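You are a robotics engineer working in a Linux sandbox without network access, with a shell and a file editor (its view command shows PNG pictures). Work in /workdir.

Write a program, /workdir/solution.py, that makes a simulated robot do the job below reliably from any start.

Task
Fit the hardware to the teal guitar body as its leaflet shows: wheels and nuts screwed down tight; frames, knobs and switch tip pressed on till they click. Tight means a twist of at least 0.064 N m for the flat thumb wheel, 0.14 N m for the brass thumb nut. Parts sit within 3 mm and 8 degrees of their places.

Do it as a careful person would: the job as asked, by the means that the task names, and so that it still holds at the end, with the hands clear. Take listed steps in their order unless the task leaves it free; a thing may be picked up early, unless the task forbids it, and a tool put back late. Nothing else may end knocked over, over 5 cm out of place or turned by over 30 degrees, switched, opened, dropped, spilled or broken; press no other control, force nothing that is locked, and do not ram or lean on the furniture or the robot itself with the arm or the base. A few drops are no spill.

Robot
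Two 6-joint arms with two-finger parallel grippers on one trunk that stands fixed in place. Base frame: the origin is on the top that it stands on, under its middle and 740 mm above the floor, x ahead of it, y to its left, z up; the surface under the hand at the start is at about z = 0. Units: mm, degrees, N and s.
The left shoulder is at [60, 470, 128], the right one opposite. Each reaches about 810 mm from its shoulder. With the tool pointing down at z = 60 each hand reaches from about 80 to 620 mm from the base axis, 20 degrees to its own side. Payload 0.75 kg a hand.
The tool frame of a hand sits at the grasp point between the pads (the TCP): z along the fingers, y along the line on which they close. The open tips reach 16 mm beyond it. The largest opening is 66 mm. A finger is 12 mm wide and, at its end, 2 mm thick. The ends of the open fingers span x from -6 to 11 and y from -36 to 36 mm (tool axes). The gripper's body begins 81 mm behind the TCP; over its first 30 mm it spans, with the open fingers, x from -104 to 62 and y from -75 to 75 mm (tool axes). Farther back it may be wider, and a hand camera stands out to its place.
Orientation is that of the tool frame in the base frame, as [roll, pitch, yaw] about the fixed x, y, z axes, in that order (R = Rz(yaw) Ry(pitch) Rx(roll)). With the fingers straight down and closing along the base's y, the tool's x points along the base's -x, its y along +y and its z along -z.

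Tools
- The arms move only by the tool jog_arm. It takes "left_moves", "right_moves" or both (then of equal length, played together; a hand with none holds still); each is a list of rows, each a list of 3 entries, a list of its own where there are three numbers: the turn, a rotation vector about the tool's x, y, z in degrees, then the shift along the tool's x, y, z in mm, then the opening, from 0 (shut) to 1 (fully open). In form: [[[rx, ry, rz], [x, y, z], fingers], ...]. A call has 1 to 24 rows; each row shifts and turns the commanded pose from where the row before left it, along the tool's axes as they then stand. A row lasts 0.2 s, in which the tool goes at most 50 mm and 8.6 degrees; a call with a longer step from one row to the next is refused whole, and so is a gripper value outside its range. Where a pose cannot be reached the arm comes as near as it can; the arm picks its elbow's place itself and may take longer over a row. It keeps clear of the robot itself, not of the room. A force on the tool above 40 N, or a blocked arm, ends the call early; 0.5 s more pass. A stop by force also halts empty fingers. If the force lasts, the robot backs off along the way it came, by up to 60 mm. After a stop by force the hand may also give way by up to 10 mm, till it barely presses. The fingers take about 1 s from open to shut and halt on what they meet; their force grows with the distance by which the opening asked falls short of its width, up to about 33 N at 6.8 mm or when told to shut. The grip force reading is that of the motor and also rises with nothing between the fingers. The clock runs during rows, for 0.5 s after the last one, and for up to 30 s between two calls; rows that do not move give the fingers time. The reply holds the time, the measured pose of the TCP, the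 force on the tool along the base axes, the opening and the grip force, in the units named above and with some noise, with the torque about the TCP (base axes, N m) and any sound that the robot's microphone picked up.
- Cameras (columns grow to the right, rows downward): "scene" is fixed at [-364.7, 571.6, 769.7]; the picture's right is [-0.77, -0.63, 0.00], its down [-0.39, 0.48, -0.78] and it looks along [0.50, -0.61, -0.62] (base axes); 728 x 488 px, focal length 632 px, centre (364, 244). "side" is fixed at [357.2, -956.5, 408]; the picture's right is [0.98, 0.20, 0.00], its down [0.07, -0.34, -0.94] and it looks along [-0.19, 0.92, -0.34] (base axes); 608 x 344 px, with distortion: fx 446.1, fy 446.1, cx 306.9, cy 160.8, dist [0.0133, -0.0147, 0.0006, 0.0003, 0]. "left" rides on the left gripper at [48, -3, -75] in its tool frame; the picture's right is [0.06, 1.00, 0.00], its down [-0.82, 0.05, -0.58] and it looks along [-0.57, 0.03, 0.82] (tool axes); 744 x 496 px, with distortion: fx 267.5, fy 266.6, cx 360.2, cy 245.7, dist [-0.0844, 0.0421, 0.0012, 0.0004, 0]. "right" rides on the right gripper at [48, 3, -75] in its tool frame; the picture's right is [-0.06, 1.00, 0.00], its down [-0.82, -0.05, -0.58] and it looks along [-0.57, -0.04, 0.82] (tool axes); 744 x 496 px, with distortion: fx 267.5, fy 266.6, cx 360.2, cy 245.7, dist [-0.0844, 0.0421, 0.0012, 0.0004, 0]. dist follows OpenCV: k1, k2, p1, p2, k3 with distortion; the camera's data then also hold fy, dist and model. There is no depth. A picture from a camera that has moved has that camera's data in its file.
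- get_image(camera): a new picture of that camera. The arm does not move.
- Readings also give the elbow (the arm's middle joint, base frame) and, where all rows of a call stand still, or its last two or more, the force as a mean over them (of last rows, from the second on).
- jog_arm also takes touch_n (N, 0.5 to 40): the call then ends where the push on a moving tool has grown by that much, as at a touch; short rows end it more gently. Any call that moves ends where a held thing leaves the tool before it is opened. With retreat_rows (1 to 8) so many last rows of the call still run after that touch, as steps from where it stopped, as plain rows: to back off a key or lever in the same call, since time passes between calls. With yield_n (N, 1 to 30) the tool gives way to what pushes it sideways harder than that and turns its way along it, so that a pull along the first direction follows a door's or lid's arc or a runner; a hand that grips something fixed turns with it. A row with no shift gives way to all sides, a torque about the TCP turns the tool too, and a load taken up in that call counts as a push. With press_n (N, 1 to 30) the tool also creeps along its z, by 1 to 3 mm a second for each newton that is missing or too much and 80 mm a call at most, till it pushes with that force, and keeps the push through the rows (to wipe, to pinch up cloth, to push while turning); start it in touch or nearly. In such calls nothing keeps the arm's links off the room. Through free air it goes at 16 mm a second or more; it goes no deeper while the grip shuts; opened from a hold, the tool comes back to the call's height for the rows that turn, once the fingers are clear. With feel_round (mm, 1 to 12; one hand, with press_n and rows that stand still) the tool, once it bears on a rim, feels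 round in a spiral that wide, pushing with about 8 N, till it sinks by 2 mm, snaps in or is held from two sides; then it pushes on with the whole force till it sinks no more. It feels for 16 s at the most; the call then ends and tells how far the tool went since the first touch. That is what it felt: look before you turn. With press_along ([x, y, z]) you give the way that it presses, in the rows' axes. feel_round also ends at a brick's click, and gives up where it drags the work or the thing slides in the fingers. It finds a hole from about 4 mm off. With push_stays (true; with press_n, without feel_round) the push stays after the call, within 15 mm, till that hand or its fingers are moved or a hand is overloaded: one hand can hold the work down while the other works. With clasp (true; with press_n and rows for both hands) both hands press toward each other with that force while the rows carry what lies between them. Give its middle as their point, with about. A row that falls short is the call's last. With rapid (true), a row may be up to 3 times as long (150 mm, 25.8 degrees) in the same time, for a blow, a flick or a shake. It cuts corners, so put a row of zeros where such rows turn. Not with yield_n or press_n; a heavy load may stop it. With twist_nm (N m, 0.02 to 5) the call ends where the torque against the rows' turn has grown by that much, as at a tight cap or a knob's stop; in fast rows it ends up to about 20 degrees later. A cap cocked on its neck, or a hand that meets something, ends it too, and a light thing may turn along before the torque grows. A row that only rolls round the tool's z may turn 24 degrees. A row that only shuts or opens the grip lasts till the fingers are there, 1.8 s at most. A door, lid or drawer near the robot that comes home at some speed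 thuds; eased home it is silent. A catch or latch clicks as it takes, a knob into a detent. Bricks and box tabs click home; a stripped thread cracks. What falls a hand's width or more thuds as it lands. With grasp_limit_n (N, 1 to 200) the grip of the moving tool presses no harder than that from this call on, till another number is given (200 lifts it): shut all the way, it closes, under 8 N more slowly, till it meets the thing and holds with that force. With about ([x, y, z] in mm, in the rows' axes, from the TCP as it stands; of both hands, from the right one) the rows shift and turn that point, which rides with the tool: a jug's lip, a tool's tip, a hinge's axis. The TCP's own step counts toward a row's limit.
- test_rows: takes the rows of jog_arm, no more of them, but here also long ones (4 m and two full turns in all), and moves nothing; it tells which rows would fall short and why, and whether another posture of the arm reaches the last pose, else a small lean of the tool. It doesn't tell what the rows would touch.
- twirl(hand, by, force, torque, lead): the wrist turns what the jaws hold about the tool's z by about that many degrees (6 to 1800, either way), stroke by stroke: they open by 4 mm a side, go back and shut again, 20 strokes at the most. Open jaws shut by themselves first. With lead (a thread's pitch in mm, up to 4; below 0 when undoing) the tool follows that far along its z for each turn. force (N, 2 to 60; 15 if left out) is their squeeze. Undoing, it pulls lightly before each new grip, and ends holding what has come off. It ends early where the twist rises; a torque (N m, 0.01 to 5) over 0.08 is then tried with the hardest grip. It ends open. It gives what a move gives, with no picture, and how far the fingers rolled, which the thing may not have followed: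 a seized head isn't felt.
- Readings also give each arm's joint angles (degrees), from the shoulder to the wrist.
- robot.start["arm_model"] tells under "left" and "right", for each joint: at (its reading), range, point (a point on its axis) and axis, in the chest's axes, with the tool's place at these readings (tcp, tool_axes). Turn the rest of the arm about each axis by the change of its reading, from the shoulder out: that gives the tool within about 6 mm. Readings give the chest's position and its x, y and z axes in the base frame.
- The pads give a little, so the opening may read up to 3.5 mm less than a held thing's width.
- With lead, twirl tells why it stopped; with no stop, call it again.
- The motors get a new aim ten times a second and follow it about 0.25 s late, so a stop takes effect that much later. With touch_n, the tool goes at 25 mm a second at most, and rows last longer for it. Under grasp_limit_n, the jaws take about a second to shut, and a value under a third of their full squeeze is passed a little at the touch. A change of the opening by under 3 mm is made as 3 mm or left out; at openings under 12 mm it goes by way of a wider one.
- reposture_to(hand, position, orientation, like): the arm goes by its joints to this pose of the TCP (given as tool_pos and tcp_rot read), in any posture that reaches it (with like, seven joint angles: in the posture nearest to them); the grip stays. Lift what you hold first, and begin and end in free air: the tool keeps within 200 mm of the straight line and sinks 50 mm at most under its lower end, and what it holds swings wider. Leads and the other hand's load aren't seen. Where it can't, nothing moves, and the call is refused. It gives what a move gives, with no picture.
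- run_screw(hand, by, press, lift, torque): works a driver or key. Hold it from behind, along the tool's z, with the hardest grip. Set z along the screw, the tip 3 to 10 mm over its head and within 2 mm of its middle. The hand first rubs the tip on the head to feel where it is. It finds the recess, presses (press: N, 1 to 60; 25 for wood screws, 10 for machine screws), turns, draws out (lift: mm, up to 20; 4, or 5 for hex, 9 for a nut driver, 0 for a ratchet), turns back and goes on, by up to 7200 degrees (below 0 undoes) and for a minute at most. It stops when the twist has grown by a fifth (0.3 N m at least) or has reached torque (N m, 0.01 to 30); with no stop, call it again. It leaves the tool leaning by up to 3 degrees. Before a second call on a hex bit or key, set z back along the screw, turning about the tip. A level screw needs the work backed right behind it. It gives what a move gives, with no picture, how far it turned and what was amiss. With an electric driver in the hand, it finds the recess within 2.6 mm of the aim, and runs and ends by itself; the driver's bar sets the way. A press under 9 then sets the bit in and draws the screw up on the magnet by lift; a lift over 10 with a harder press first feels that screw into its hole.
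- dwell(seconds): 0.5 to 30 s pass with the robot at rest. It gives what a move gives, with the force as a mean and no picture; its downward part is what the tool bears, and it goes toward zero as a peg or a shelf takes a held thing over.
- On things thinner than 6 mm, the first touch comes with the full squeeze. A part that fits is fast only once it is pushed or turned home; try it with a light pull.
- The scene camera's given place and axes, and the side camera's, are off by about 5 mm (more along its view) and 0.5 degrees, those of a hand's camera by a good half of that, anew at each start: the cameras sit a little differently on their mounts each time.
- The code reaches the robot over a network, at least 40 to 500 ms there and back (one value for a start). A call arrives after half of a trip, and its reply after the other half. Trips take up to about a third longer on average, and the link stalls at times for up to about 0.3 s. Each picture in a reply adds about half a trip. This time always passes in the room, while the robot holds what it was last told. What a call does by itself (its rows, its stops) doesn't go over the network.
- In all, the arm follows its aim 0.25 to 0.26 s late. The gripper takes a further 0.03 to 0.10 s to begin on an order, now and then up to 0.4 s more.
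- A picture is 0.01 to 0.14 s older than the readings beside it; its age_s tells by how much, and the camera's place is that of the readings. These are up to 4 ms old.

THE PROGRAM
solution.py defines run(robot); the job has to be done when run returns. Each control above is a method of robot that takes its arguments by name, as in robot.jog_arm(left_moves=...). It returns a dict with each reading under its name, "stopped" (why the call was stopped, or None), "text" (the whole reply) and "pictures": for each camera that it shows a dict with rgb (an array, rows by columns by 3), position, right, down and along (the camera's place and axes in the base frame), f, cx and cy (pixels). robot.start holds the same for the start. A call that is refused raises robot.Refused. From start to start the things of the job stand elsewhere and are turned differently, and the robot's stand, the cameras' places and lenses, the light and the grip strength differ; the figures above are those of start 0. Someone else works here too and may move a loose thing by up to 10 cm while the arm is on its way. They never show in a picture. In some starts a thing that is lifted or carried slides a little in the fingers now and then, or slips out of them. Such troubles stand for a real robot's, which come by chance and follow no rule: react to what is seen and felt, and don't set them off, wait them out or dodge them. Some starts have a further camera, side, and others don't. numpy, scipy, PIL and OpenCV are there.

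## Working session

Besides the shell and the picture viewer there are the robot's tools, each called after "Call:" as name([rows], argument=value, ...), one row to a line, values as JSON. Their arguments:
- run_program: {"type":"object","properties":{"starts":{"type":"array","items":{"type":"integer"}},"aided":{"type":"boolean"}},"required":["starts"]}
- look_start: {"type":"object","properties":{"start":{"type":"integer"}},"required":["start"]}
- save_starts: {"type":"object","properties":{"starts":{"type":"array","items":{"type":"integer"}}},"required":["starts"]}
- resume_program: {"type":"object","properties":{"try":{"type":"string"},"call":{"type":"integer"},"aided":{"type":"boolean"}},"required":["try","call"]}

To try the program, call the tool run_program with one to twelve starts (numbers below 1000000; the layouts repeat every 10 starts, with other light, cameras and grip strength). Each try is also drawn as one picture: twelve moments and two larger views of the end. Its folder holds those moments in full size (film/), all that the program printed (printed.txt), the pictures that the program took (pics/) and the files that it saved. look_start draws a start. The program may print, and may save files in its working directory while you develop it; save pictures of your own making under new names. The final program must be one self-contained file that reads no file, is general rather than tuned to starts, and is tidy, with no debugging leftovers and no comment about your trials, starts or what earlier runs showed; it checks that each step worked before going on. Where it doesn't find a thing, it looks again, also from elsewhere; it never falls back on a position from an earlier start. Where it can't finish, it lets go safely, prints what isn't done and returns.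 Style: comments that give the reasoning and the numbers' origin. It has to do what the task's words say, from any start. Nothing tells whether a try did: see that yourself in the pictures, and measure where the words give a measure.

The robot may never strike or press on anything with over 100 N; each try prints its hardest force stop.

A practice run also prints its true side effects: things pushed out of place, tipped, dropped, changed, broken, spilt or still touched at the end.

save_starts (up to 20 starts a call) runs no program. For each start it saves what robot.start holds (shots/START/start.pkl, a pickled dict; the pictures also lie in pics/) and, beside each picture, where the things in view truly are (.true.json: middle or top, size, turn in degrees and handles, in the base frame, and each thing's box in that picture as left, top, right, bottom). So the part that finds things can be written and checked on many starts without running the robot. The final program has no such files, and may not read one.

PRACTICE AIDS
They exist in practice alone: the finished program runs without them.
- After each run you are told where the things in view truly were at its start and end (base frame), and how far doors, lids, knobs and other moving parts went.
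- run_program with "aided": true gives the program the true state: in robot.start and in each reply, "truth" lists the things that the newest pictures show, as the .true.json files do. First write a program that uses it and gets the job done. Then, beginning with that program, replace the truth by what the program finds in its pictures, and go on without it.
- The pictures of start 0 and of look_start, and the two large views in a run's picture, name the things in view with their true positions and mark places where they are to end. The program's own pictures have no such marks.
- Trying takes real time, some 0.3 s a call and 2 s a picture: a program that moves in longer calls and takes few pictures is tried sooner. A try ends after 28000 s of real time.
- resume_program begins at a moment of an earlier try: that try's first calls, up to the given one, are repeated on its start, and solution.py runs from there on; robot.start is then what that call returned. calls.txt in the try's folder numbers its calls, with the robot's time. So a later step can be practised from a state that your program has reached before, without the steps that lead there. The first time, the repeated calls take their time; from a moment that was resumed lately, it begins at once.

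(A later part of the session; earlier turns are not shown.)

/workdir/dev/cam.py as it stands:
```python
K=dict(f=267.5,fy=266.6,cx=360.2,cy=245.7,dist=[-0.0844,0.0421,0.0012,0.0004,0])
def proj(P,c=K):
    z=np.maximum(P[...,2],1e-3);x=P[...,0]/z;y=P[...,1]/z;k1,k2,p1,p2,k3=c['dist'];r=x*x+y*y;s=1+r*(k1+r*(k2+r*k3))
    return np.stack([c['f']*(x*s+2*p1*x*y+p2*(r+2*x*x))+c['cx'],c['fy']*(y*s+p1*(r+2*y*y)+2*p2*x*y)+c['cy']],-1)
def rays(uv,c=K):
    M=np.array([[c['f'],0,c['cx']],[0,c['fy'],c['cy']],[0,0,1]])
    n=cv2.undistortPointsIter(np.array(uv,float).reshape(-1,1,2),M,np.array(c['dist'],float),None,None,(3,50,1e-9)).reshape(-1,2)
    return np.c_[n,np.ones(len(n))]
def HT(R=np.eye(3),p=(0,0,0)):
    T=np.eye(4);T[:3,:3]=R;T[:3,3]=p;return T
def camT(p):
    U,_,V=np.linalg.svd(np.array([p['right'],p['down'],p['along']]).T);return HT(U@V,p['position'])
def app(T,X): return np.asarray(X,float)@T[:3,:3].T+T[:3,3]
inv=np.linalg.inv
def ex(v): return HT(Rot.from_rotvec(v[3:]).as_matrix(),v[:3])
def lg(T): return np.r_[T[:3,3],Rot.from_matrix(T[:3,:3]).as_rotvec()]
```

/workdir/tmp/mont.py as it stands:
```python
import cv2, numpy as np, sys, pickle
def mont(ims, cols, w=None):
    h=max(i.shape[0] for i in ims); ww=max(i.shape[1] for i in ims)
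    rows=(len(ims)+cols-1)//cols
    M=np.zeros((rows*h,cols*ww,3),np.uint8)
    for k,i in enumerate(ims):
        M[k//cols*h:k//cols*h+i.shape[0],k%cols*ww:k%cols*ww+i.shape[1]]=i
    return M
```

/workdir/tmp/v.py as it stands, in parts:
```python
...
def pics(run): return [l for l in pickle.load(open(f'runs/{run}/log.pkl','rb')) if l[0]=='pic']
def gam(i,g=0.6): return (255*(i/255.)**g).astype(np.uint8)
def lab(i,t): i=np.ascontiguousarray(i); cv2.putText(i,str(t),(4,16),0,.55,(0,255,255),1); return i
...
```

```bash
cd /workdir && cat src/1_base.py src/2_shapes.py src/3_models.py
```

```text
"""Fit the hardware to the guitar body, in the order of its leaflet.

Units are mm, N and radians; poses are 4x4 matrices in the base frame.
"""
from collections import namedtuple

import cv2
import numpy as np
from scipy.interpolate import CubicSpline
from scipy.spatial.transform import Rotation

DEG = np.pi / 180
inv = np.linalg.inv
norm = np.linalg.norm


# ---------------------------------------------------------------- poses

def pose(rotation=None, position=(0, 0, 0)):
    T = np.eye(4)
    if rotation is not None:
        T[:3, :3] = rotation
    T[:3, 3] = position
    return T


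def shift(x=0.0, y=0.0, z=0.0):
    return pose(None, (x, y, z))


def turn(axis, angle):
    """Rotation about the x, y or z axis (0, 1, 2)."""
    i, j = (axis + 1) % 3, (axis + 2) % 3
    T = np.eye(4)
    T[i, i] = T[j, j] = np.cos(angle)
    T[j, i] = np.sin(angle)
    T[i, j] = -T[j, i]
    return T


def from_vector(v):
    """Pose from a shift and a rotation vector."""
    return pose(cv2.Rodrigues(np.array(v[3:], float))[0], v[:3])


def to_vector(T):
    return np.r_[T[:3, 3], Rotation.from_matrix(T[:3, :3]).as_rotvec()]


def apply(T, points):
    return np.asarray(points, float) @ T[:3, :3].T + T[:3, 3]


def wrap(angle, period=2 * np.pi):
    return (angle + period / 2) % period - period / 2


def heading(T):
    return np.arctan2(T[1, 0], T[0, 0])


def lean(T):
    """Angle between a pose's z axis and straight up."""
    return np.arccos(np.clip(T[2, 2], -1, 1))


def standing(x, y, z, yaw=0.0):
    return shift(x, y, z) @ turn(2, yaw)


DOWN = turn(1, np.pi)   # fingers down, closing along y, camera on the robot's side


# ---------------------------------------------------------------- shapes

def along_edges(corners, z, step=2.0, closed=True):
    """Points on a polygon's sides, clear of its corners, and the sides' directions."""
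    corners = np.array(corners, float)
    ends = np.roll(corners, -1, 0)
    points, directions = [], []
    for a, b in list(zip(corners, ends))[:None if closed else -1]:
        n = max(2, int(norm(b - a) / step))
        points.append(a + (np.arange(n)[:, None] + 1) / (n + 1) * (b - a))
        directions.append(np.tile((b - a) / norm(b - a), (n, 1)))
    points, directions = np.vstack(points), np.vstack(directions)
    return np.c_[points, np.full(len(points), z)], np.c_[directions, np.zeros(len(points))]


def along_circle(radius, z, at=(0, 0)):
    a = np.linspace(0, 2 * np.pi, int(np.clip(4 * radius, 14, 48)), endpoint=False)
    return (np.c_[at[0] + radius * np.cos(a), at[1] + radius * np.sin(a), 0 * a + z],
            np.c_[-np.sin(a), np.cos(a), 0 * a])


def rectangle(width, length, at=(0, 0)):
    return np.array([(-1, -1), (1, -1), (1, 1), (-1, 1)]) * (width / 2, length / 2) + at


class Solid:
    """An upright convex column from z0 to z1: the base of Cylinder and Prism."""

    def rims(self, eye):
        """The rim of the end that faces the eye, and the near side of the other one."""
        points, directions = self.rim
        outward = np.c_[directions[:, 1], -directions[:, 0]]
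        near = (outward * (eye[:2] - points[:, :2])).sum(1) > 0
        for z, whole, used in ((self.z1, eye[2] > self.z1, self.top),
                               (self.z0, eye[2] < self.z0, self.foot)):
            if used:
                keep = near | whole
                yield points[keep] + (0, 0, z), directions[keep]

    def contour(self, eye):
        yield from self.rims(eye)
        n = int((self.z1 - self.z0) / 1.6) - 1
        if self.sides and n > 1:
            heights = np.linspace(self.z0, self.z1, n + 2)[1:-1]
            for x, y in self.uprights(eye):
                yield np.c_[[x] * n, [y] * n, heights], np.tile((0.0, 0.0, 1.0), (n, 1))

    def hides(self, points, eye, margin):
        """Which points have this solid, grown by margin, between them and the eye."""
        ray = eye - points
        rise = np.where(np.abs(ray[:, 2]) < 1e-6, 1e-6, ray[:, 2])
        a, b = (self.z0 - margin - points[:, 2]) / rise, (self.z1 + margin - points[:, 2]) / rise
        enter, leave = np.maximum(np.minimum(a, b), 0), np.minimum(np.maximum(a, b), 1)
        return (enter < leave) & self.crossed(points[:, :2], ray[:, :2], enter, leave, margin)


class Cylinder(Solid):
    def __init__(self, radius, z0, z1, at=(0, 0), top=True, foot=True, sides=True):
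        self.radius, self.z0, self.z1, self.at = radius, z0, z1, np.array(at, float)
        self.top, self.foot, self.sides = top, foot, sides
        self.rim = along_circle(radius, 0.0, at)

    def uprights(self, eye):
        off = eye[:2] - self.at
        if norm(off) < self.radius + 0.2 * abs(eye[2] - self.z1):   # seen end on
            return []
        a = np.arctan2(off[1], off[0]) + np.array([-1, 1]) * np.arccos(self.radius / norm(off))
        return self.at + self.radius * np.c_[np.cos(a), np.sin(a)]

    def crossed(self, start, ray, enter, leave, margin):
        start = start - self.at
        t = np.clip(-(start * ray).sum(1) / ((ray * ray).sum(1) + 1e-9), enter, leave)
        return norm(start + t[:, None] * ray, axis=1) < self.radius + margin


class Prism(Solid):
    def __init__(self, corners, z0, z1, top=True, foot=True, sides=True):
        self.corners, self.z0, self.z1 = np.array(corners, float), z0, z1
        self.top, self.foot, self.sides = top, foot, sides
        self.rim = along_edges(corners, 0.0)
        side = np.roll(self.corners, -1, 0) - self.corners
        self.normals = np.c_[side[:, 1], -side[:, 0]] / norm(side, axis=1)[:, None]

    def uprights(self, eye):
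        near = (self.normals * (eye[:2] - self.corners)).sum(1) > 0
        return self.corners[near != np.roll(near, 1)]

    def crossed(self, start, ray, enter, leave, margin):
        room = (self.normals * self.corners).sum(1) + margin - start @ self.normals.T
        rate = ray @ self.normals.T
        t = room / np.where(np.abs(rate) < 1e-9, 1e-9, rate)
        enter = np.maximum(enter, np.where(rate < 0, t, -np.inf).max(1))
        return enter < np.minimum(leave, np.where(rate >= 0, t, np.inf).min(1))


class Shape:
    """Solids, plus lines drawn on faces that look up (marks) or down (undermarks)."""

    def __init__(self, solids, marks=(), undermarks=()):
        self.solids, self.marks, self.undermarks = list(solids), list(marks), list(undermarks)

    def contour(self, eye):
        """Points on the edges that the eye can see, and the edges' directions."""
        lines = [line for solid in self.solids for line in solid.contour(eye)]
        lines += [line for line in self.marks if eye[2] > line[0][0, 2]]
        lines += [line for line in self.undermarks if eye[2] < line[0][0, 2]]
        points, directions = (np.vstack(a) for a in zip(*lines))
        seen = ~self.hides(points, eye, -0.4)
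        return points[seen], directions[seen]

    def hides(self, points, eye, margin):
        return np.any([solid.hides(points, eye, margin) for solid in self.solids], axis=0)


# ---------------------------------------------------------------- the guitar
# All sizes were measured from hand-camera pictures.  The body's frame has its origin on the
# top face in the middle of the bridge cavity, y toward the neck and x toward the switch side.

BODY_HEIGHT = 42.0
OUTLINE = [
    (-34.6, 185.3), (-36.2, 184.3), (-39, 177.2), (-43, 163.8), (-47, 156.2), (-54.8, 160.3),
    (-58.9, 168.2), (-63.6, 177.8), (-72.9, 189.7), (-100.9, 187.7), (-112.8, 175.1),
    (-117.9, 159.4), (-120.8, 138.4), (-117.4, 107.8), (-109.3, 86.2), (-105.9, 63),
    (-114.9, 36.9), (-129.1, 18.5), (-143.9, -7.4), (-152.2, -38.1), (-153.2, -61.2),
    (-152.1, -83.5), (-146.9, -116.1), (-131, -141.1), (-109.9, -157.2), (-83, -170.8),
    (-57.2, -169.1), (-42.7, -162.2), (-9.6, -146), (17.6, -144), (37.9, -150.5),
    (70.4, -164.4), (88.9, -170), (108.3, -165.6), (123.6, -151.7), (134.6, -139.8),
    (148.2, -112.5), (149.8, -88.4), (148.4, -63.8), (146.6, -34.9), (129.4, 16.6),
    (118.6, 32.6), (101.8, 60.8), (101.3, 89), (111.3, 110.2), (121, 130.7), (125.9, 161.9),
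    (119.9, 192.9), (109.8, 214.8), (100.1, 222.8), (81.6, 224), (69.7, 214.5), (64.7, 201.1),
    (62.2, 191.3), (56.2, 177.1), (53, 174.6), (44.2, 178.4), (36.8, 185.8), (34.6, 187.9)]
NECK_POCKET = [(27.3, 186), (27.3, 127.8), (-27.3, 127.8), (-27.3, 186)]
NECK_CAVITY, BRIDGE_CAVITY = (0, 86), (0, 0)
CAVITY_DEPTH = 17.7
BRIDGE_POSTS = [(-37, -46), (37, -46)]
TAIL_STUDS = [(-41, -94), (41, -94)]
POTS = [(-90, 10), (-110, -36), (-107, -85), (-83, -130)]   # from the neck to the tail
GUARD_PINS = [(-68, 70), (-74, 134)]
SWITCH = (90, 156)

Post = namedtuple("Post", "base_radius shoulder radius top")
BRIDGE_POST = Post(6.0, 4.5, 2.45, 23.2)
TAIL_STUD = Post(7.5, 3.6, 2.9, 24.4)
POT = Post(6.6, 2.5, 2.95, 12.2)
GUARD_PIN = Post(7.0, 7.5, 3.0, 13.3)
SWITCH_LEVER = Post(6.0, 7.5, 2.15, 18.6)


def body_outline(step):
    knots = np.r_[0, np.cumsum(norm(np.diff(OUTLINE, axis=0), axis=1))]
    curve, t = CubicSpline(knots, OUTLINE), np.arange(4, knots[-1] - 4, step)
    directions = curve(t, 1) / norm(curve(t, 1), axis=1)[:, None]
    return np.c_[curve(t), 0 * t], np.c_[directions, 0 * t]


def body_shape():
    marks = [body_outline(3.5), along_edges(NECK_POCKET, 0.0, 3.0, closed=False)]
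    marks += [along_edges(rectangle(72, 40, at), 0.0, 3.0) for at in (NECK_CAVITY, BRIDGE_CAVITY)]
    solids = []
    for post, places in ((BRIDGE_POST, BRIDGE_POSTS), (TAIL_STUD, TAIL_STUDS), (POT, POTS),
                         (GUARD_PIN, GUARD_PINS), (SWITCH_LEVER, [SWITCH])):
        for at in places:
            # A base's wall mirrors the lacquer, so only its top rim makes a sure edge.
            if post is POT:
                a = np.arange(6) * np.pi / 3
                corners = at + post.base_radius * np.c_[np.cos(a), np.sin(a)]
                solids.append(Prism(corners, 0, post.shoulder, foot=False, sides=False))
            else:
                solids.append(Cylinder(post.base_radius, 0, post.shoulder, at,
                                       foot=False, sides=False))
            solids.append(Cylinder(post.radius, post.shoulder, post.top - 0.6, at,
                                   top=False, foot=False))
    return Shape(solids, marks)


BODY = body_shape()
```

```bash
cd /workdir && cat src/4_vision.py && cat dev/kin.py
```

```text
# ---------------------------------------------------------------- pictures

# Straight edges of one finger (start and end; tool axes, y counted from the fingertip's face).
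FINGER_EDGES = np.array([
    [(7.9, 0.0, 16.28), (-0.88, -0.05, 16.22)], [(-1.35, 0.08, 15.36), (-25.45, 6.71, -51.95)],
    [(8.64, 1.61, 17.22), (18.67, 25.1, -34.39)], [(9.71, 7.21, -42.16), (6.06, 3.48, -18.22)],
    [(10.55, 6.88, -42.96), (17.04, 7.93, -49.88)], [(9.11, 8.28, -54.92), (-5.6, 7.38, -55.4)],
    [(25.19, 14.99, -43.3), (25.47, 20.58, -43.11)]])
# Two rings of points that together cover a finger as its camera sees it.
FINGER_COVER = [
    [(8, 0, 16.3), (8.5, 1.9, 16.3), (18.7, 25.1, -34.4), (25.2, 23, -43.2), (26, 30, -44),
     (30, 30, -54), (22, 34, -66), (-20, 30, -76), (-34, 9, -76), (-25.5, 6.7, -52), (-1.1, 0, 16.2)],
    [(25.2, 8, -43.2), (25.4, 26, -43.2), (22, 26, -60), (22, 8, -60)]]
EDGE_MIN = 0.025   # wood grain and shadow rims stay below this contrast per pixel


def lookup(image, uv):
    """An image's values at any array of (column, row) positions."""
    flat = np.asarray(uv, np.float32).reshape(-1, 2)
    rows = -(-len(flat) // 1024)    # remap wants a 2-D array of moderate size
    grid = np.zeros((max(rows, 1) * 1024, 2), np.float32)
    grid[:len(flat)] = flat
    values = cv2.remap(image, grid.reshape(-1, 1024, 2), None, cv2.INTER_LINEAR,
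                       borderMode=cv2.BORDER_REPLICATE)
    return values.reshape(-1, *image.shape[2:])[:len(flat)].reshape(uv.shape[:-1] + image.shape[2:])


class Picture:
    """A camera picture with the pose from which it was taken."""

    def __init__(self, data, camera=None):
        self.lens = data
        u, _, v = np.linalg.svd(np.array([data["right"], data["down"], data["along"]]).T)
        self.told = pose(u @ v, data["position"])
        self.camera = self.told if camera is None else camera
        rgb = data["rgb"].astype(np.float32)
        self.fine = cv2.GaussianBlur(rgb, (0, 0), 0.7)
        self.soft = cv2.GaussianBlur(rgb, (0, 0), 3.0)
        self.free = np.zeros(rgb.shape[:2], np.float32)
        self.free[4:-4, 4:-4] = 1
        self._field = None

    def project(self, points):
        """Pixels of points given in the camera's axes."""
        lens = self.lens
        x, y = (points[..., i] / np.maximum(points[..., 2], 1e-3) for i in (0, 1))
        k1, k2, p1, p2, k3 = lens.get("dist", np.zeros(5))
        r = np.minimum(x * x + y * y, 9.0)
        s = 1 + r * (k1 + r * (k2 + r * k3))
        u = x * s + 2 * p1 * x * y + p2 * (r + 2 * x * x)
        v = y * s + p1 * (r + 2 * y * y) + 2 * p2 * x * y
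        return np.stack([lens["f"] * u + lens["cx"], lens.get("fy", lens["f"]) * v + lens["cy"]],
                        -1).clip(-5000, 5000)

    def pixels(self, points):
        return self.project(apply(inv(self.camera), points))

    def shows(self, uv):
        return lookup(self.free, uv) > 0.99

    def mask_fingers(self, mount, width):
        for ring in FINGER_COVER:
            ring = np.array(ring) + (0, width / 2, 0)
            ring = np.vstack([np.linspace(a, b, 6) for a, b in zip(ring, np.roll(ring, -1, 0))])
            for side in (-1, 1):
                points = apply(inv(mount), ring * (1, side, 1))
                points[:, 2] = np.maximum(points[:, 2], norm(points[:, :2], axis=1) / 2.5)
                polygon = [self.project(points).round().astype(np.int32)]
                cv2.fillPoly(self.free, polygon, 0)
                cv2.polylines(self.free, polygon, True, 0, 6)

    def across(self, points, directions):
        """Pixels of edge points (camera axes), and the picture's directions across the edges."""
        uv = self.project(points)
        t = self.project(points + 0.2 * directions) - uv
        t /= norm(t, axis=1)[:, None] + 1e-9
        return uv, np.c_[t[:, 1], -t[:, 0]]

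    def find_edges(self, uv, normals, reach):
        """Distance along each normal to the likeliest edge within reach, and its contrast.

        Contrast is what the fine picture's slope has over the soft one's: that keeps the
        sharp rims of things and drops the rims of shadows.  It is taken relative to the
        brightness, as black parts often lie in the hand's own shadow.
        """
        steps = np.arange(-reach - 1.5, reach + 1.51, 0.5)
        line = uv[:, None] + steps[None, :, None] * normals[:, None]
        aside = np.c_[-normals[:, 1], normals[:, 0]][:, None]
        fine = sum(lookup(self.fine, line + k * aside) for k in (-1, 0, 1)) / 3
        soft = lookup(self.soft, line)
        slope, soft_slope = (norm(a[:, 4:] - a[:, :-4], axis=2) / 2 for a in (fine, soft))
        contrast = (slope - soft_slope) / (np.minimum(soft[:, 2:-2].mean(2), 70) + 12)
        before, here, after = slope[:, :-2], slope[:, 1:-1], slope[:, 2:]
        contrast = np.maximum(contrast[:, 1:-1], 0) * ((here >= before) & (here >= after))
        steps = steps[3:-3]
        merit = contrast / (contrast + 0.08) * np.exp(-0.5 * (steps / (0.8 * reach)) ** 2)
        best = np.arange(len(uv)), merit.argmax(1)
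        peak = 0.25 * (before - after)[best] / np.minimum((before - 2 * here + after)[best], -1e-6)
        return steps[best[1]] + peak.clip(-0.5, 0.5), contrast[best]

    def edge_field(self):
        """Edge contrast with doubled direction angle, so that crossing edges cancel."""
        if self._field is None:
            terms = []
            for image in (self.fine, self.soft):
                gx, gy = (cv2.Sobel(image, -1, *d, scale=1 / 8) for d in ((1, 0), (0, 1)))
                terms.append([cv2.transform(a, np.ones((1, 3))) for a in (gx * gx, gy * gy, gx * gy)])
            (xx, yy, xy), (soft_xx, soft_yy, _) = terms
            contrast = np.maximum(np.sqrt(xx + yy) - np.sqrt(soft_xx + soft_yy), 0)
            contrast /= np.minimum(self.soft.mean(2), 70) + 12
            weight = contrast / (contrast + 0.06) / (xx + yy + 1e-6) * self.free
            self._field = np.dstack([(xx - yy) * weight, 2 * xy * weight])
        return self._field


Fit = namedtuple("Fit", "pose support count information")


def visible_edges(picture, shape, T, others=()):
    """The shape's edge points (its own axes) that the picture can show, with their directions.

    others are (shape, pose) of things that may stand in the way.
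    """
    eye = picture.camera[:3, 3]
    points, directions = shape.contour(apply(inv(T), eye))
    seen = apply(inv(picture.camera) @ T, points)
    keep = (seen[:, 2] > 15) & picture.shows(picture.project(seen))
    points, directions = points[keep], directions[keep]
    for other, place in others:
        keep = ~other.hides(apply(inv(place) @ T, points), apply(inv(place), eye), 1.2)
        points, directions = points[keep], directions[keep]
    return points, directions


def fit(pictures, shape, start, spread, others=(), reaches=(4, 3, 2, 1.5), pivot=None, prior=None):
    """Move a shape from the pose start till its edges lie on the edges in the pictures.

    spread is the doubt (3 shifts, 3 turns) in the pose prior, in the axes of pivot.  Support
    is the share of the shape's visible edge points that found an edge within a pixel.
    """
    prior = start if prior is None else prior
    pivot = prior if pivot is None else pivot
    T, weights = start, 1 / np.asarray(spread, float) ** 2
    for reach in reaches:
        jacobians, misses, trusts = [np.zeros((0, 6))], [np.zeros(0)], [np.zeros(0)]
        for picture in pictures:
            points, directions = visible_edges(picture, shape, T, others)
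            to_camera = inv(picture.camera) @ T
            seen = apply(to_camera, points)
            uv, normals = picture.across(seen, directions @ to_camera[:3, :3].T)
            miss, contrast = picture.find_edges(uv, normals, reach)
            axes = (inv(picture.camera) @ pivot)[:3, :3].T
            rate = np.stack([((picture.project(seen + 0.01 * a) - uv) * normals).sum(1)
                             for a in axes], 1) / 0.01
            jacobians.append(np.c_[rate, np.cross(apply(inv(pivot) @ T, points), rate)])
            misses.append(miss)
            trusts.append((contrast > EDGE_MIN) * contrast / (contrast + 0.04))
        J, miss, trust = np.vstack(jacobians), np.concatenate(misses), np.concatenate(trusts)
        moved, step = to_vector(inv(pivot) @ T @ inv(prior) @ pivot), np.zeros(6)
        for _ in range(4):
            # Neighbouring points err alike, so each counts as good to 1 px only.
            w = trust / (1 + ((miss - J @ step) / (0.35 * reach)) ** 2)
            information = J.T @ (w[:, None] * J)
            step = np.linalg.solve(information + np.diag(weights), J.T @ (w * miss) - weights * moved)
        T = pivot @ from_vector(step) @ inv(pivot) @ T
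    hits = (trust > 0) & (np.abs(miss - J @ step) < 1.0)
    return Fit(T, hits.sum() / max(len(hits), 1), len(hits), information)


def grid(*ranges):
    """All combinations of steps, from (half width, step) for each axis."""
    axes = [np.arange(-int(half / step), int(half / step) + 1) * step for half, step in ranges]
    return np.stack(np.meshgrid(*axes, indexing="ij"), -1).reshape(-1, len(axes))


def search(picture, shape, poses, offsets, others=(), blur=1.0, keep=3):
    """The best distinct placements among the poses shifted by the offsets (base axes)."""
    field = cv2.GaussianBlur(picture.edge_field(), (0, 0), blur)
    found = []
    for T in poses:
        points, directions = shape.contour(apply(inv(T), picture.camera[:3, 3]))
        every = max(1, len(points) // 70)
        to_camera = inv(picture.camera) @ T
        seen = apply(to_camera, points[::every])
        _, n = picture.across(seen, directions[::every] @ to_camera[:3, :3].T)
        uv = picture.project(seen[None] + (offsets @ picture.camera[:3, :3])[:, None])
        wanted = np.c_[n[:, 0] ** 2 - n[:, 1] ** 2, 2 * n[:, 0] * n[:, 1]]
        score = (lookup(field, uv) * wanted).sum(2).mean(1)
        for _ in range(keep):
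            best = score.argmax()
            found.append((score[best], shift(*offsets[best]) @ T))
            score[norm(offsets - offsets[best], axis=1) < 3] = -1
    chosen = []
    for _, T in sorted(found, key=lambda f: -f[0]):
        steps = [to_vector(inv(other) @ T) for other in chosen]
        if all(norm(s[:3]) > 2.5 or norm(s[3:]) > 8 * DEG for s in steps):
            chosen.append(T)
        if len(chosen) == keep:
            break
    return chosen


class Fingers:
    """Both fingers' edges, as a shape in the tool's axes."""

    def __init__(self, width):
        lines = [(np.linspace(0.15, 0.85, n)[:, None] * (b - a) + a + (0, width / 2, 0),
                  np.tile((b - a) / norm(b - a), (n, 1)))
                 for (a, b), n in zip(FINGER_EDGES, (8, 24, 18, 6, 5, 6, 5))]
        self.lines = [np.vstack([a, a * (1, -1, 1)]) for a in map(np.vstack, zip(*lines))]

    def contour(self, eye):
        return self.lines


def find_mount(data, told, width):
    """The camera's true pose on its hand, from where the open fingers show in a picture."""
    picture, fingers = Picture(data, told), Fingers(width)
    spread = [2.5] * 3 + [0.25 * DEG] * 3
    fits = [fit([picture], fingers, T, spread, reaches=(6, 4, 3, 2, 1.5), prior=np.eye(4),
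                pivot=shift(*told[:3, 3]))
            for T in search(picture, fingers, [np.eye(4)], grid(*[(7, 0.7)] * 3), blur=2.0)]
    best = max(fits, key=lambda f: f.support)
    return inv(best.pose) @ told, best.support


def search_body(picture):
    """Rough poses of the body: its outline has teal on the inside and none outside."""
    red, green, blue = cv2.split(picture.soft)
    teal = ((np.minimum(green, blue + 0.15 * green) - red) / (green + 15) / 0.25).clip(0, 1)
    teal = cv2.GaussianBlur((teal - 0.4) * picture.free, (0, 0), 2)
    floor = np.c_[grid((480, 4), (480, 4)), np.full(241 * 241, BODY_HEIGHT)] + (330, 0, 0)
    seen = apply(inv(picture.camera), floor)
    plan = (lookup(teal, picture.project(seen)) * (seen[:, 2] > 30)).reshape(241, 241)
    found = []
    for yaw in np.arange(-40, 41, 2.5) * DEG:
        ring = apply(turn(2, yaw), body_outline(6.0)[0])[:, 1::-1] / 4 + 70
        inside = cv2.fillPoly(np.zeros((141, 141), np.float32), [ring.round().astype(np.int32)], 1)
        pattern = 2 * inside - cv2.dilate(inside, np.ones((13, 13)))
        score = cv2.filter2D(plan.astype(np.float32), -1, pattern, borderType=cv2.BORDER_CONSTANT)
        found.append((score.max(), standing(*floor[score.argmax()], yaw)))
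    return max(found, key=lambda f: f[0])[1]
import numpy as np, pickle, time, cv2
from scipy.spatial.transform import Rotation as Rot
np.set_printoptions(precision=2,suppress=True,linewidth=200)
def R_of(rpy): return Rot.from_euler('xyz',rpy,degrees=True).as_matrix()
def Rx(a): c,s=np.cos(a),np.sin(a); return np.array([[1,0,0],[0,c,-s],[0,s,c]])
def Ry(a): c,s=np.cos(a),np.sin(a); return np.array([[c,0,s],[0,1,0],[-s,0,c]])
def Rz(a): c,s=np.cos(a),np.sin(a); return np.array([[c,-s,0],[s,c,0],[0,0,1]])
D=np.pi/180
DOWN=np.diag([-1.,1,-1])
TOOL=np.array([[0,0,1.],[0,1,0],[-1,0,0]])
UP=(59.55,300.);FORE=300.;HAND=199.7
SH={'left':np.array([60,470,128.]),'right':np.array([60,-470,128.])}
def fk(h,q,jac=False):
    R1=Rz(q[0]);R2=R1@Ry(q[1]);e=SH[h]+R2@[UP[0],0,UP[1]]
    R3=R2@Ry(q[2]-np.pi/2);w=e+R3[:,0]*FORE
    R4=R3@Rx(q[3]);R5=R4@Ry(q[4]);R6=R5@Rx(q[5]);p=w+R6[:,0]*HAND
    if not jac: return p,R6@TOOL
    ax=[R1[:,2],R1[:,1],R1[:,1],R3[:,0],R4[:,1],R5[:,0]];pt=[SH[h],SH[h],e,w,w,w]
    return p,R6@TOOL,np.array([np.r_[np.cross(a,p-o),a] for a,o in zip(ax,pt)]).T
def ik(h,p,R):
    w=p-R[:,2]*HAND-SH[h];q1=np.arctan2(w[1],w[0]);r=np.hypot(w[0],w[1]);L=np.hypot(*UP);d=np.hypot(r,w[2])
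    if d>L+FORE-2: return None
    a=np.arccos((L*L+d*d-FORE**2)/(2*L*d));b=np.arccos((L*L+FORE**2-d*d)/(2*L*FORE));o=np.arctan2(*UP)
    q2=np.arctan2(r,w[2])-a-o;q3=np.pi-b+o
    M=(Rz(q1)@Ry(q2+q3-np.pi/2)).T@R@TOOL.T
    return np.array([q1,q2,q3,np.arctan2(M[1,0],-M[2,0]),np.arccos(np.clip(M[0,0],-1,1)),np.arctan2(M[0,1],M[0,2])])
def qread(h,r):
    a=np.array(r[h+'_joint angles'])[[0,1,3,4,5,6]]*D
    return a*([-1,1,1,-1,1,-1] if h=='left' else 1)
def pose(h,r): return np.array(r[h+'_tool_pos']),R_of(r[h+'_tcp_rot'])
class Rig:
    def __init__(s,robot):
        s.robot=robot; s.cmd={h:pose(h,robot.start) for h in SH}; s.r=robot.start; s.log=[]; s.g={'left':1,'right':1}
    def go(s,h,p,R,g=None,step=35,still=2,**k):
        if g is not None: s.g[h]=g
        g=s.g[h]
        p0,R0=s.cmd[h]; p=np.array(p,float)
        if ik(h,p,R) is None: print('unreachable',h,p); return None
        rv=Rot.from_matrix(R0.T@R).as_rotvec(degrees=True)
        n=int(max(1,np.ceil(np.linalg.norm(p-p0)/step),np.ceil(np.linalg.norm(rv)/7)))
        rows=[];Rc=R0
        for i in range(n):
            rows.append([list(rv/n),list(Rc.T@(p-p0)/n),g]); Rc=Rc@Rot.from_rotvec(rv/n,degrees=True).as_matrix()
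        rows+=[[[0,0,0],[0,0,0],g]]*still
        for i in range(0,len(rows),24):
            r=s.robot.jog_arm(**{h+'_moves':rows[i:i+24]},**k)
        s.cmd[h]=(p,R); s.r=r
        ex=[l for l in r['text'].split('\n') if not l.startswith(('left_','right_','chest','clock')) and 'joints allow' not in l]
        if ex or r['stopped']: print('GO',h,p,r['stopped'],ex)
        s.log.append(('go',h,(p,R),{k:v for k,v in r.items() if k!='pictures'}))
        return r
    def pic(s,c):
        r=s.robot.get_image(camera=c); s.log.append(('pic',c,r['pictures'][c],{k:v for k,v in s.r.items() if k!='pictures'},r.get('truth'))); return r['pictures'][c]
    def save(s): pickle.dump(s.log,open('log.pkl','wb'))
```

View /workdir/start0/pics/000_scene.png

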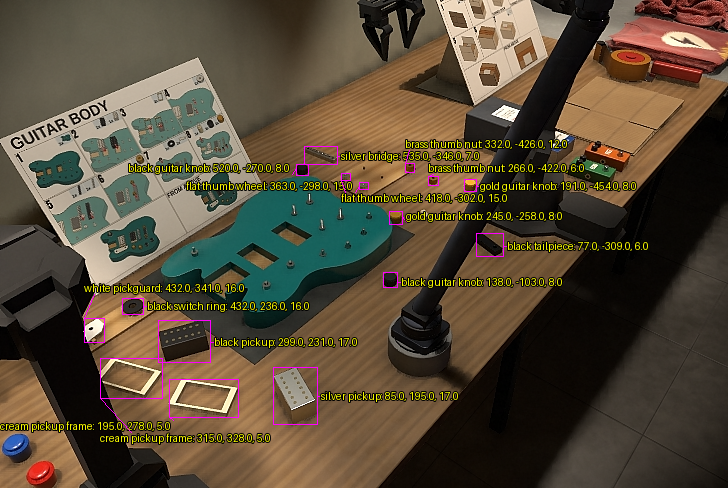

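```bash
cd /workdir && cat tmp/v.py tmp/t1.py dev/e2.py && ls shots/0 shots/0/pics && python3 -c "
import pickle
s=pickle.load(open('shots/0/start.pkl','rb'))
for k,v in s.items():
    if k not in ('pictures',): print(k, str(v)[:1500])
for k,v in s['pictures'].items(): print(k,{a:b for a,b in v.items() if a!='rgb'})
"
```

```text
import sys; sys.path.insert(0,'tmp'); sys.path.insert(0,'dev')
from mont import *
from kin import *
def pics(run): return [l for l in pickle.load(open(f'runs/{run}/log.pkl','rb')) if l[0]=='pic']
def gam(i,g=0.6): return (255*(i/255.)**g).astype(np.uint8)
def lab(i,t): i=np.ascontiguousarray(i); cv2.putText(i,str(t),(4,16),0,.55,(0,255,255),1); return i
exec(open('dev/cam.py').read())
import pickle,time,sys
for f in ('1_base','2_shapes','3_models','4_vision'): exec(open(f'src/{f}.py').read())
np.set_printoptions(precision=2,suppress=True,linewidth=200)
_,M=pickle.load(open('tmp/fv.pkl','rb'));_,FX=pickle.load(open('tmp/fs.pkl','rb'))
for s in range(20):
    d=pickle.load(open(f'shots/{s}/start.pkl','rb'))
    out=[]
    for h in('left','right'):
        t=time.time();m,sup=find_mount(d['pictures'][h],M[h],66);out.append(f"{sup:.2f} {np.abs(m[:3,3]-M[h][:3,3]-FX[s,h][:3]).max():.2f}")
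    pic=Picture(d['pictures']['right']);pic.camera=pic.told@inv(M[h])@m;pic.mask_fingers(m,66)
    t=time.time();B=search_body(pic);t1=time.time()
    piv=pic.camera
    f=fit([pic],BODY,B,[10,10,5,.07,.07,.07],reaches=(16,12,10,7,5,3,2,1.5),pivot=piv)
    print(s,out,B[:3,3],round(heading(B)/DEG,1),f.pose[:3,3],round(heading(f.pose)/DEG,1),round(lean(f.pose)/DEG,1),round(f.support,2),f.count,round(t1-t,2),round(time.time()-t1,2))
def run(robot):
    g=Rig(robot)
    T={}
    for t in robot.start['truth']: T.setdefault(t['name'],[]).append(np.array(t['centre']))
    g.go('left',[330,400,220],DOWN); g.go('right',[330,-400,220],DOWN)
    def view(h,tgt,yaw,dist,pitch=0):
        R=Rz(yaw*D)@Ry(-pitch*D)@DOWN
        d=np.array([-.33,0,.944])
        p=np.array(tgt,float)-R@(np.array([48,0,-75])+d*dist)
        q=ik(h,p,R)
        if q is None or abs(q[5])>170*D: print('skip',h,tgt,yaw); return
        p0,R0=g.cmd[h]
        if np.linalg.norm(p-p0)>120 and max(p[2],p0[2])<110: 
            g.go(h,[p0[0],p0[1],120],R0); g.go(h,[p[0],p[1],120],R)
        g.go(h,p,R); g.pic(h)
    for h,sg in(('right',-1),('left',1)):
        g.go(h,[250,sg*330,120],Ry(25*D)@DOWN)
        for o in (1,.75,.5,.29,0): g.go(h,*g.cmd[h],g=o,still=6); g.pic(h)
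        g.go(h,[250,sg*330,150],DOWN,g=1,still=6)
        if h=='right':
            V=[((340,-120,45),(0,45,90,135),230),((340,-120,45),(0,90),140),((380,-100,45),(0,90),135),((260,-80,45),(0,90,135),140),((260,-150,45),(0,90),140),((350,0,45),(0,45,90),150),((330,-40,45),(0,90),250)]
            P=[(T['flat thumb wheel'][0],(0,80)),(T['brass thumb nut'][0],(0,80)),(T['gold guitar knob'][1],(0,80)),(T['black guitar knob'][0],(0,80)),(T['silver bridge'][0],(0,60)),(T['black tailpiece'][0],(90,150)),((215,-325,5),(0,45,90))]
        else:
            V=[((340,110,45),(0,-45,-90,-135),230),((440,140,45),(0,-45,-90),140),((350,90,45),(0,-45,-90),150),((270,110,45),(0,-90,-135),140),((350,20,45),(0,-45,-90),150),((330,40,45),(0,-90),250)]
            P=[(T[n][0],(0,-45,-90)) for n in ('silver pickup','black pickup','cream pickup frame','black switch ring','white pickguard')]
        for tgt,yaws,dist in V:
            for y in yaws: view(h,tgt,y,dist)
        for tgt,yaws in P:
            for y in yaws: view(h,tgt,y,145)
        g.go(h,g.cmd[h][0]+[0,0,100],g.cmd[h][1]); g.go(h,[330,sg*400,220],DOWN)
    g.save()
shots/0:
pics
start.pkl

shots/0/pics:
000_left.json
000_left.png
000_left.true.json
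000_right.json
000_right.png
000_right.true.json
000_scene.json
000_scene.png
000_scene.true.json
000_side.json
000_side.png
000_side.true.json
stopped None
text clock: 0.0
left_tool_pos: [394.1, 470.9, 201.5]
left_tcp_rot: [-180.0, -1.2, 179.9]
left_force: [0.6, 0.5, -0.1]
left_moment: [-0.01, 0.04, 0.01]
left_width: 66.0
left_grasp_force: 0.0
left_joint angles: [-0.1, -3.7, 0.0, 99.4, 0.0, 85.5, -0.3]
left_elbow: [100.1, 469.9, 430.9]
right_tool_pos: [313.5, -331.9, 325.2]
right_tcp_rot: [-179.6, -0.8, -179.9]
right_force: [0.1, -0.6, 0.4]
right_moment: [-0.02, 0.01, -0.01]
right_width: 66.0
right_grasp_force: 0.1
right_joint angles: [28.5, -10.1, 0.0, 82.4, 0.0, 108.6, 28.4]
right_elbow: [65.0, -467.0, 434.0]
chest position: [-0.1, -0.1, 127.9]
chest axes: [[1.0, 0.0004, 0.0], [-0.0004, 1.0, 0.0], [0.0, 0.0, 1.0]]
clock 0.0
left_tool_pos [394.1, 470.9, 201.5]
left_tcp_rot [-180.0, -1.2, 179.9]
left_force [0.6, 0.5, -0.1]
left_moment [-0.01, 0.04, 0.01]
left_width 66.0
left_grasp_force 0.0
left_joint angles [-0.1, -3.7, 0.0, 99.4, 0.0, 85.5, -0.3]
left_elbow [100.1, 469.9, 430.9]
right_tool_pos [313.5, -331.9, 325.2]
right_tcp_rot [-179.6, -0.8, -179.9]
right_force [0.1, -0.6, 0.4]
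right_moment [-0.02, 0.01, -0.01]
right_width 66.0
right_grasp_force 0.1
right_joint angles [28.5, -10.1, 0.0, 82.4, 0.0, 108.6, 28.4]
right_elbow [65.0, -467.0, 434.0]
chest position [-0.1, -0.1, 127.9]
chest axes [[1.0, 0.0004, 0.0], [-0.0004, 1.0, 0.0], [0.0, 0.0, 1.0]]
arm_model {'left': {'at': [-0.13, -3.69, 0.0, 99.42, 0.02, 85.49, -0.3], 'range': [[-175.0, 175.0], [-104.0, 70.0], [0.0, 0.0], [2.0, 178.0], [-175.0, 175.0], [-105.0, 126.0], [-175.0, 175.0]], 'point': [[60.0, 470.0, -48.0], [60.0, 470.0, 0.0], [60.0, 470.0, 0.0], [100.1, 470.1, 303.2], [299.1, 470.5, 283.3], [398.6, 470.8, 273.3], [396.4, 470.7, 168.6]], 'axis': [[0.0, 0.0, -1.0], [-0.0023, 1.0, 0.0], [0.0, 0.0, 0.0], [-0.0023, 1.0, 0.0], [-0.995, -0.0023, 0.0998], [-0.0023, 1.0, -0.0003], [0.0213, 0.0004, 0.9998]], 'slides': [False, False, False, False, False, False, False], 'tcp': [394.4, 470.7, 73.6], 'tool_axes': [[-0.9998, 0.0021, 0.0205], [0.0021, 1.0, -0.0004], [-0.0205, -0.0004, -0.9998]]}, 'right': {'at': [28.54, -10.1, 0.0, 82.41, 0.03, 108.64, 28.45], 'range': [[-175.0, 175.0], [-104.0, 70.0], [0.0, 0.0], [2.0, 178.0], [-175.0, 175.0], [-105.0, 126.0], [-175.0, 175.0]], 'point': [[60.0, -470.0, -48.0], [60.0, -470.0, 0.0], [60.0, -470.0, 0.0], [65.3, -467.1, 305.8], [232.6, -376.1, 366.6], [316.3, -330.6, 397.0], [314.8, -331.4, 292.3]], 'axis': [[0.0, 0.0, 1.0], [-0.4778, 0.8785, 0.0], [0.0, 0.0, 0.0], [-0.4778, 0.8785, 0.0], [0.8369, 0.4552, 0.304], [-0.478, 0.8784, 0.0004], [-0.0147, -0.0075, -0.9999]], 'slides': [False, False, False, False, False, False, False], 'tcp': [313.5, -332.1, 197.3], 'tool_axes': [[-0.9999, -0.0009, 0.0139], [-0.001, 1.0, -0.0075], [-0.0139, -0.0075, -0.9999]]}}
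scene {'position': array([-364.7,  571.6,  769.7]), 'right': array([-0.7738, -0.6334,  0.    ]), 'down': array([-0.3948,  0.4822, -0.7821]), 'along': array([ 0.4954, -0.6052, -0.6232]), 'f': 631.7, 'cx': 364.0, 'cy': 244.0, 'age_s': 0.096}
right {'position': array([ 267.4, -327.9,  401.7]), 'right': array([ 0.0574,  0.9983, -0.0101]), 'down': array([ 0.8249, -0.0417,  0.5637]), 'along': array([ 0.5624, -0.0408, -0.8259]), 'f': 267.5, 'cx': 360.2, 'cy': 245.7, 'fy': 266.6, 'dist': array([-0.0844,  0.0421,  0.0012,  0.0004,  0.    ]), 'model': 'radial', 'age_s': 0.047}
left {'position': array([347.4, 468.6, 277.6]), 'right': array([-0.0593,  0.9982, -0.0013]), 'down': array([0.8287, 0.0499, 0.5575]), 'along': array([ 0.5566,  0.032 , -0.8302]), 'f': 267.5, 'cx': 360.2, 'cy': 245.7, 'fy': 266.6, 'dist': array([-0.0844,  0.0421,  0.0012,  0.0004,  0.    ]), 'model': 'radial', 'age_s': 0.037}
side {'position': array([ 357.2, -956.5,  408. ]), 'right': array([0.9794, 0.202 , 0.    ]), 'down': array([ 0.0691, -0.335 , -0.9397]), 'along': array([-0.1898,  0.9203, -0.342 ]), 'f': 446.1, 'cx': 306.9, 'cy': 160.8, 'fy': 446.1, 'dist': array([ 0.0133, -0.0147,  0.0006,  0.0003,  0.    ]), 'model': 'radial', 'age_s': 0.061}
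```

```bash
cd /workdir && cat tmp/mont.py && python3 -c "
exec(open('tmp/v.py').read())
P=pics('006_start0')
ims=[lab(gam(P[i][2]['rgb'],.75),i) for i in (23,25,27,29,31,33)]
m=np.vstack([np.hstack(ims[i:i+2]) for i in (0,2,4)])
cv2.imwrite('tmp/a.png',m[:,:,::-1])
ims=[lab(gam(P[i][2]['rgb'],.75),i) for i in (62,64,67,70,73,75)]
m=np.vstack([np.hstack(ims[i:i+2]) for i in (0,2,4)])
cv2.imwrite('tmp/b.png',m[:,:,::-1])
"
```

```text
import cv2, numpy as np, sys, pickle
def mont(ims, cols, w=None):
    h=max(i.shape[0] for i in ims); ww=max(i.shape[1] for i in ims)
    rows=(len(ims)+cols-1)//cols
    M=np.zeros((rows*h,cols*ww,3),np.uint8)
    for k,i in enumerate(ims):
        M[k//cols*h:k//cols*h+i.shape[0],k%cols*ww:k%cols*ww+i.shape[1]]=i
    return M
```

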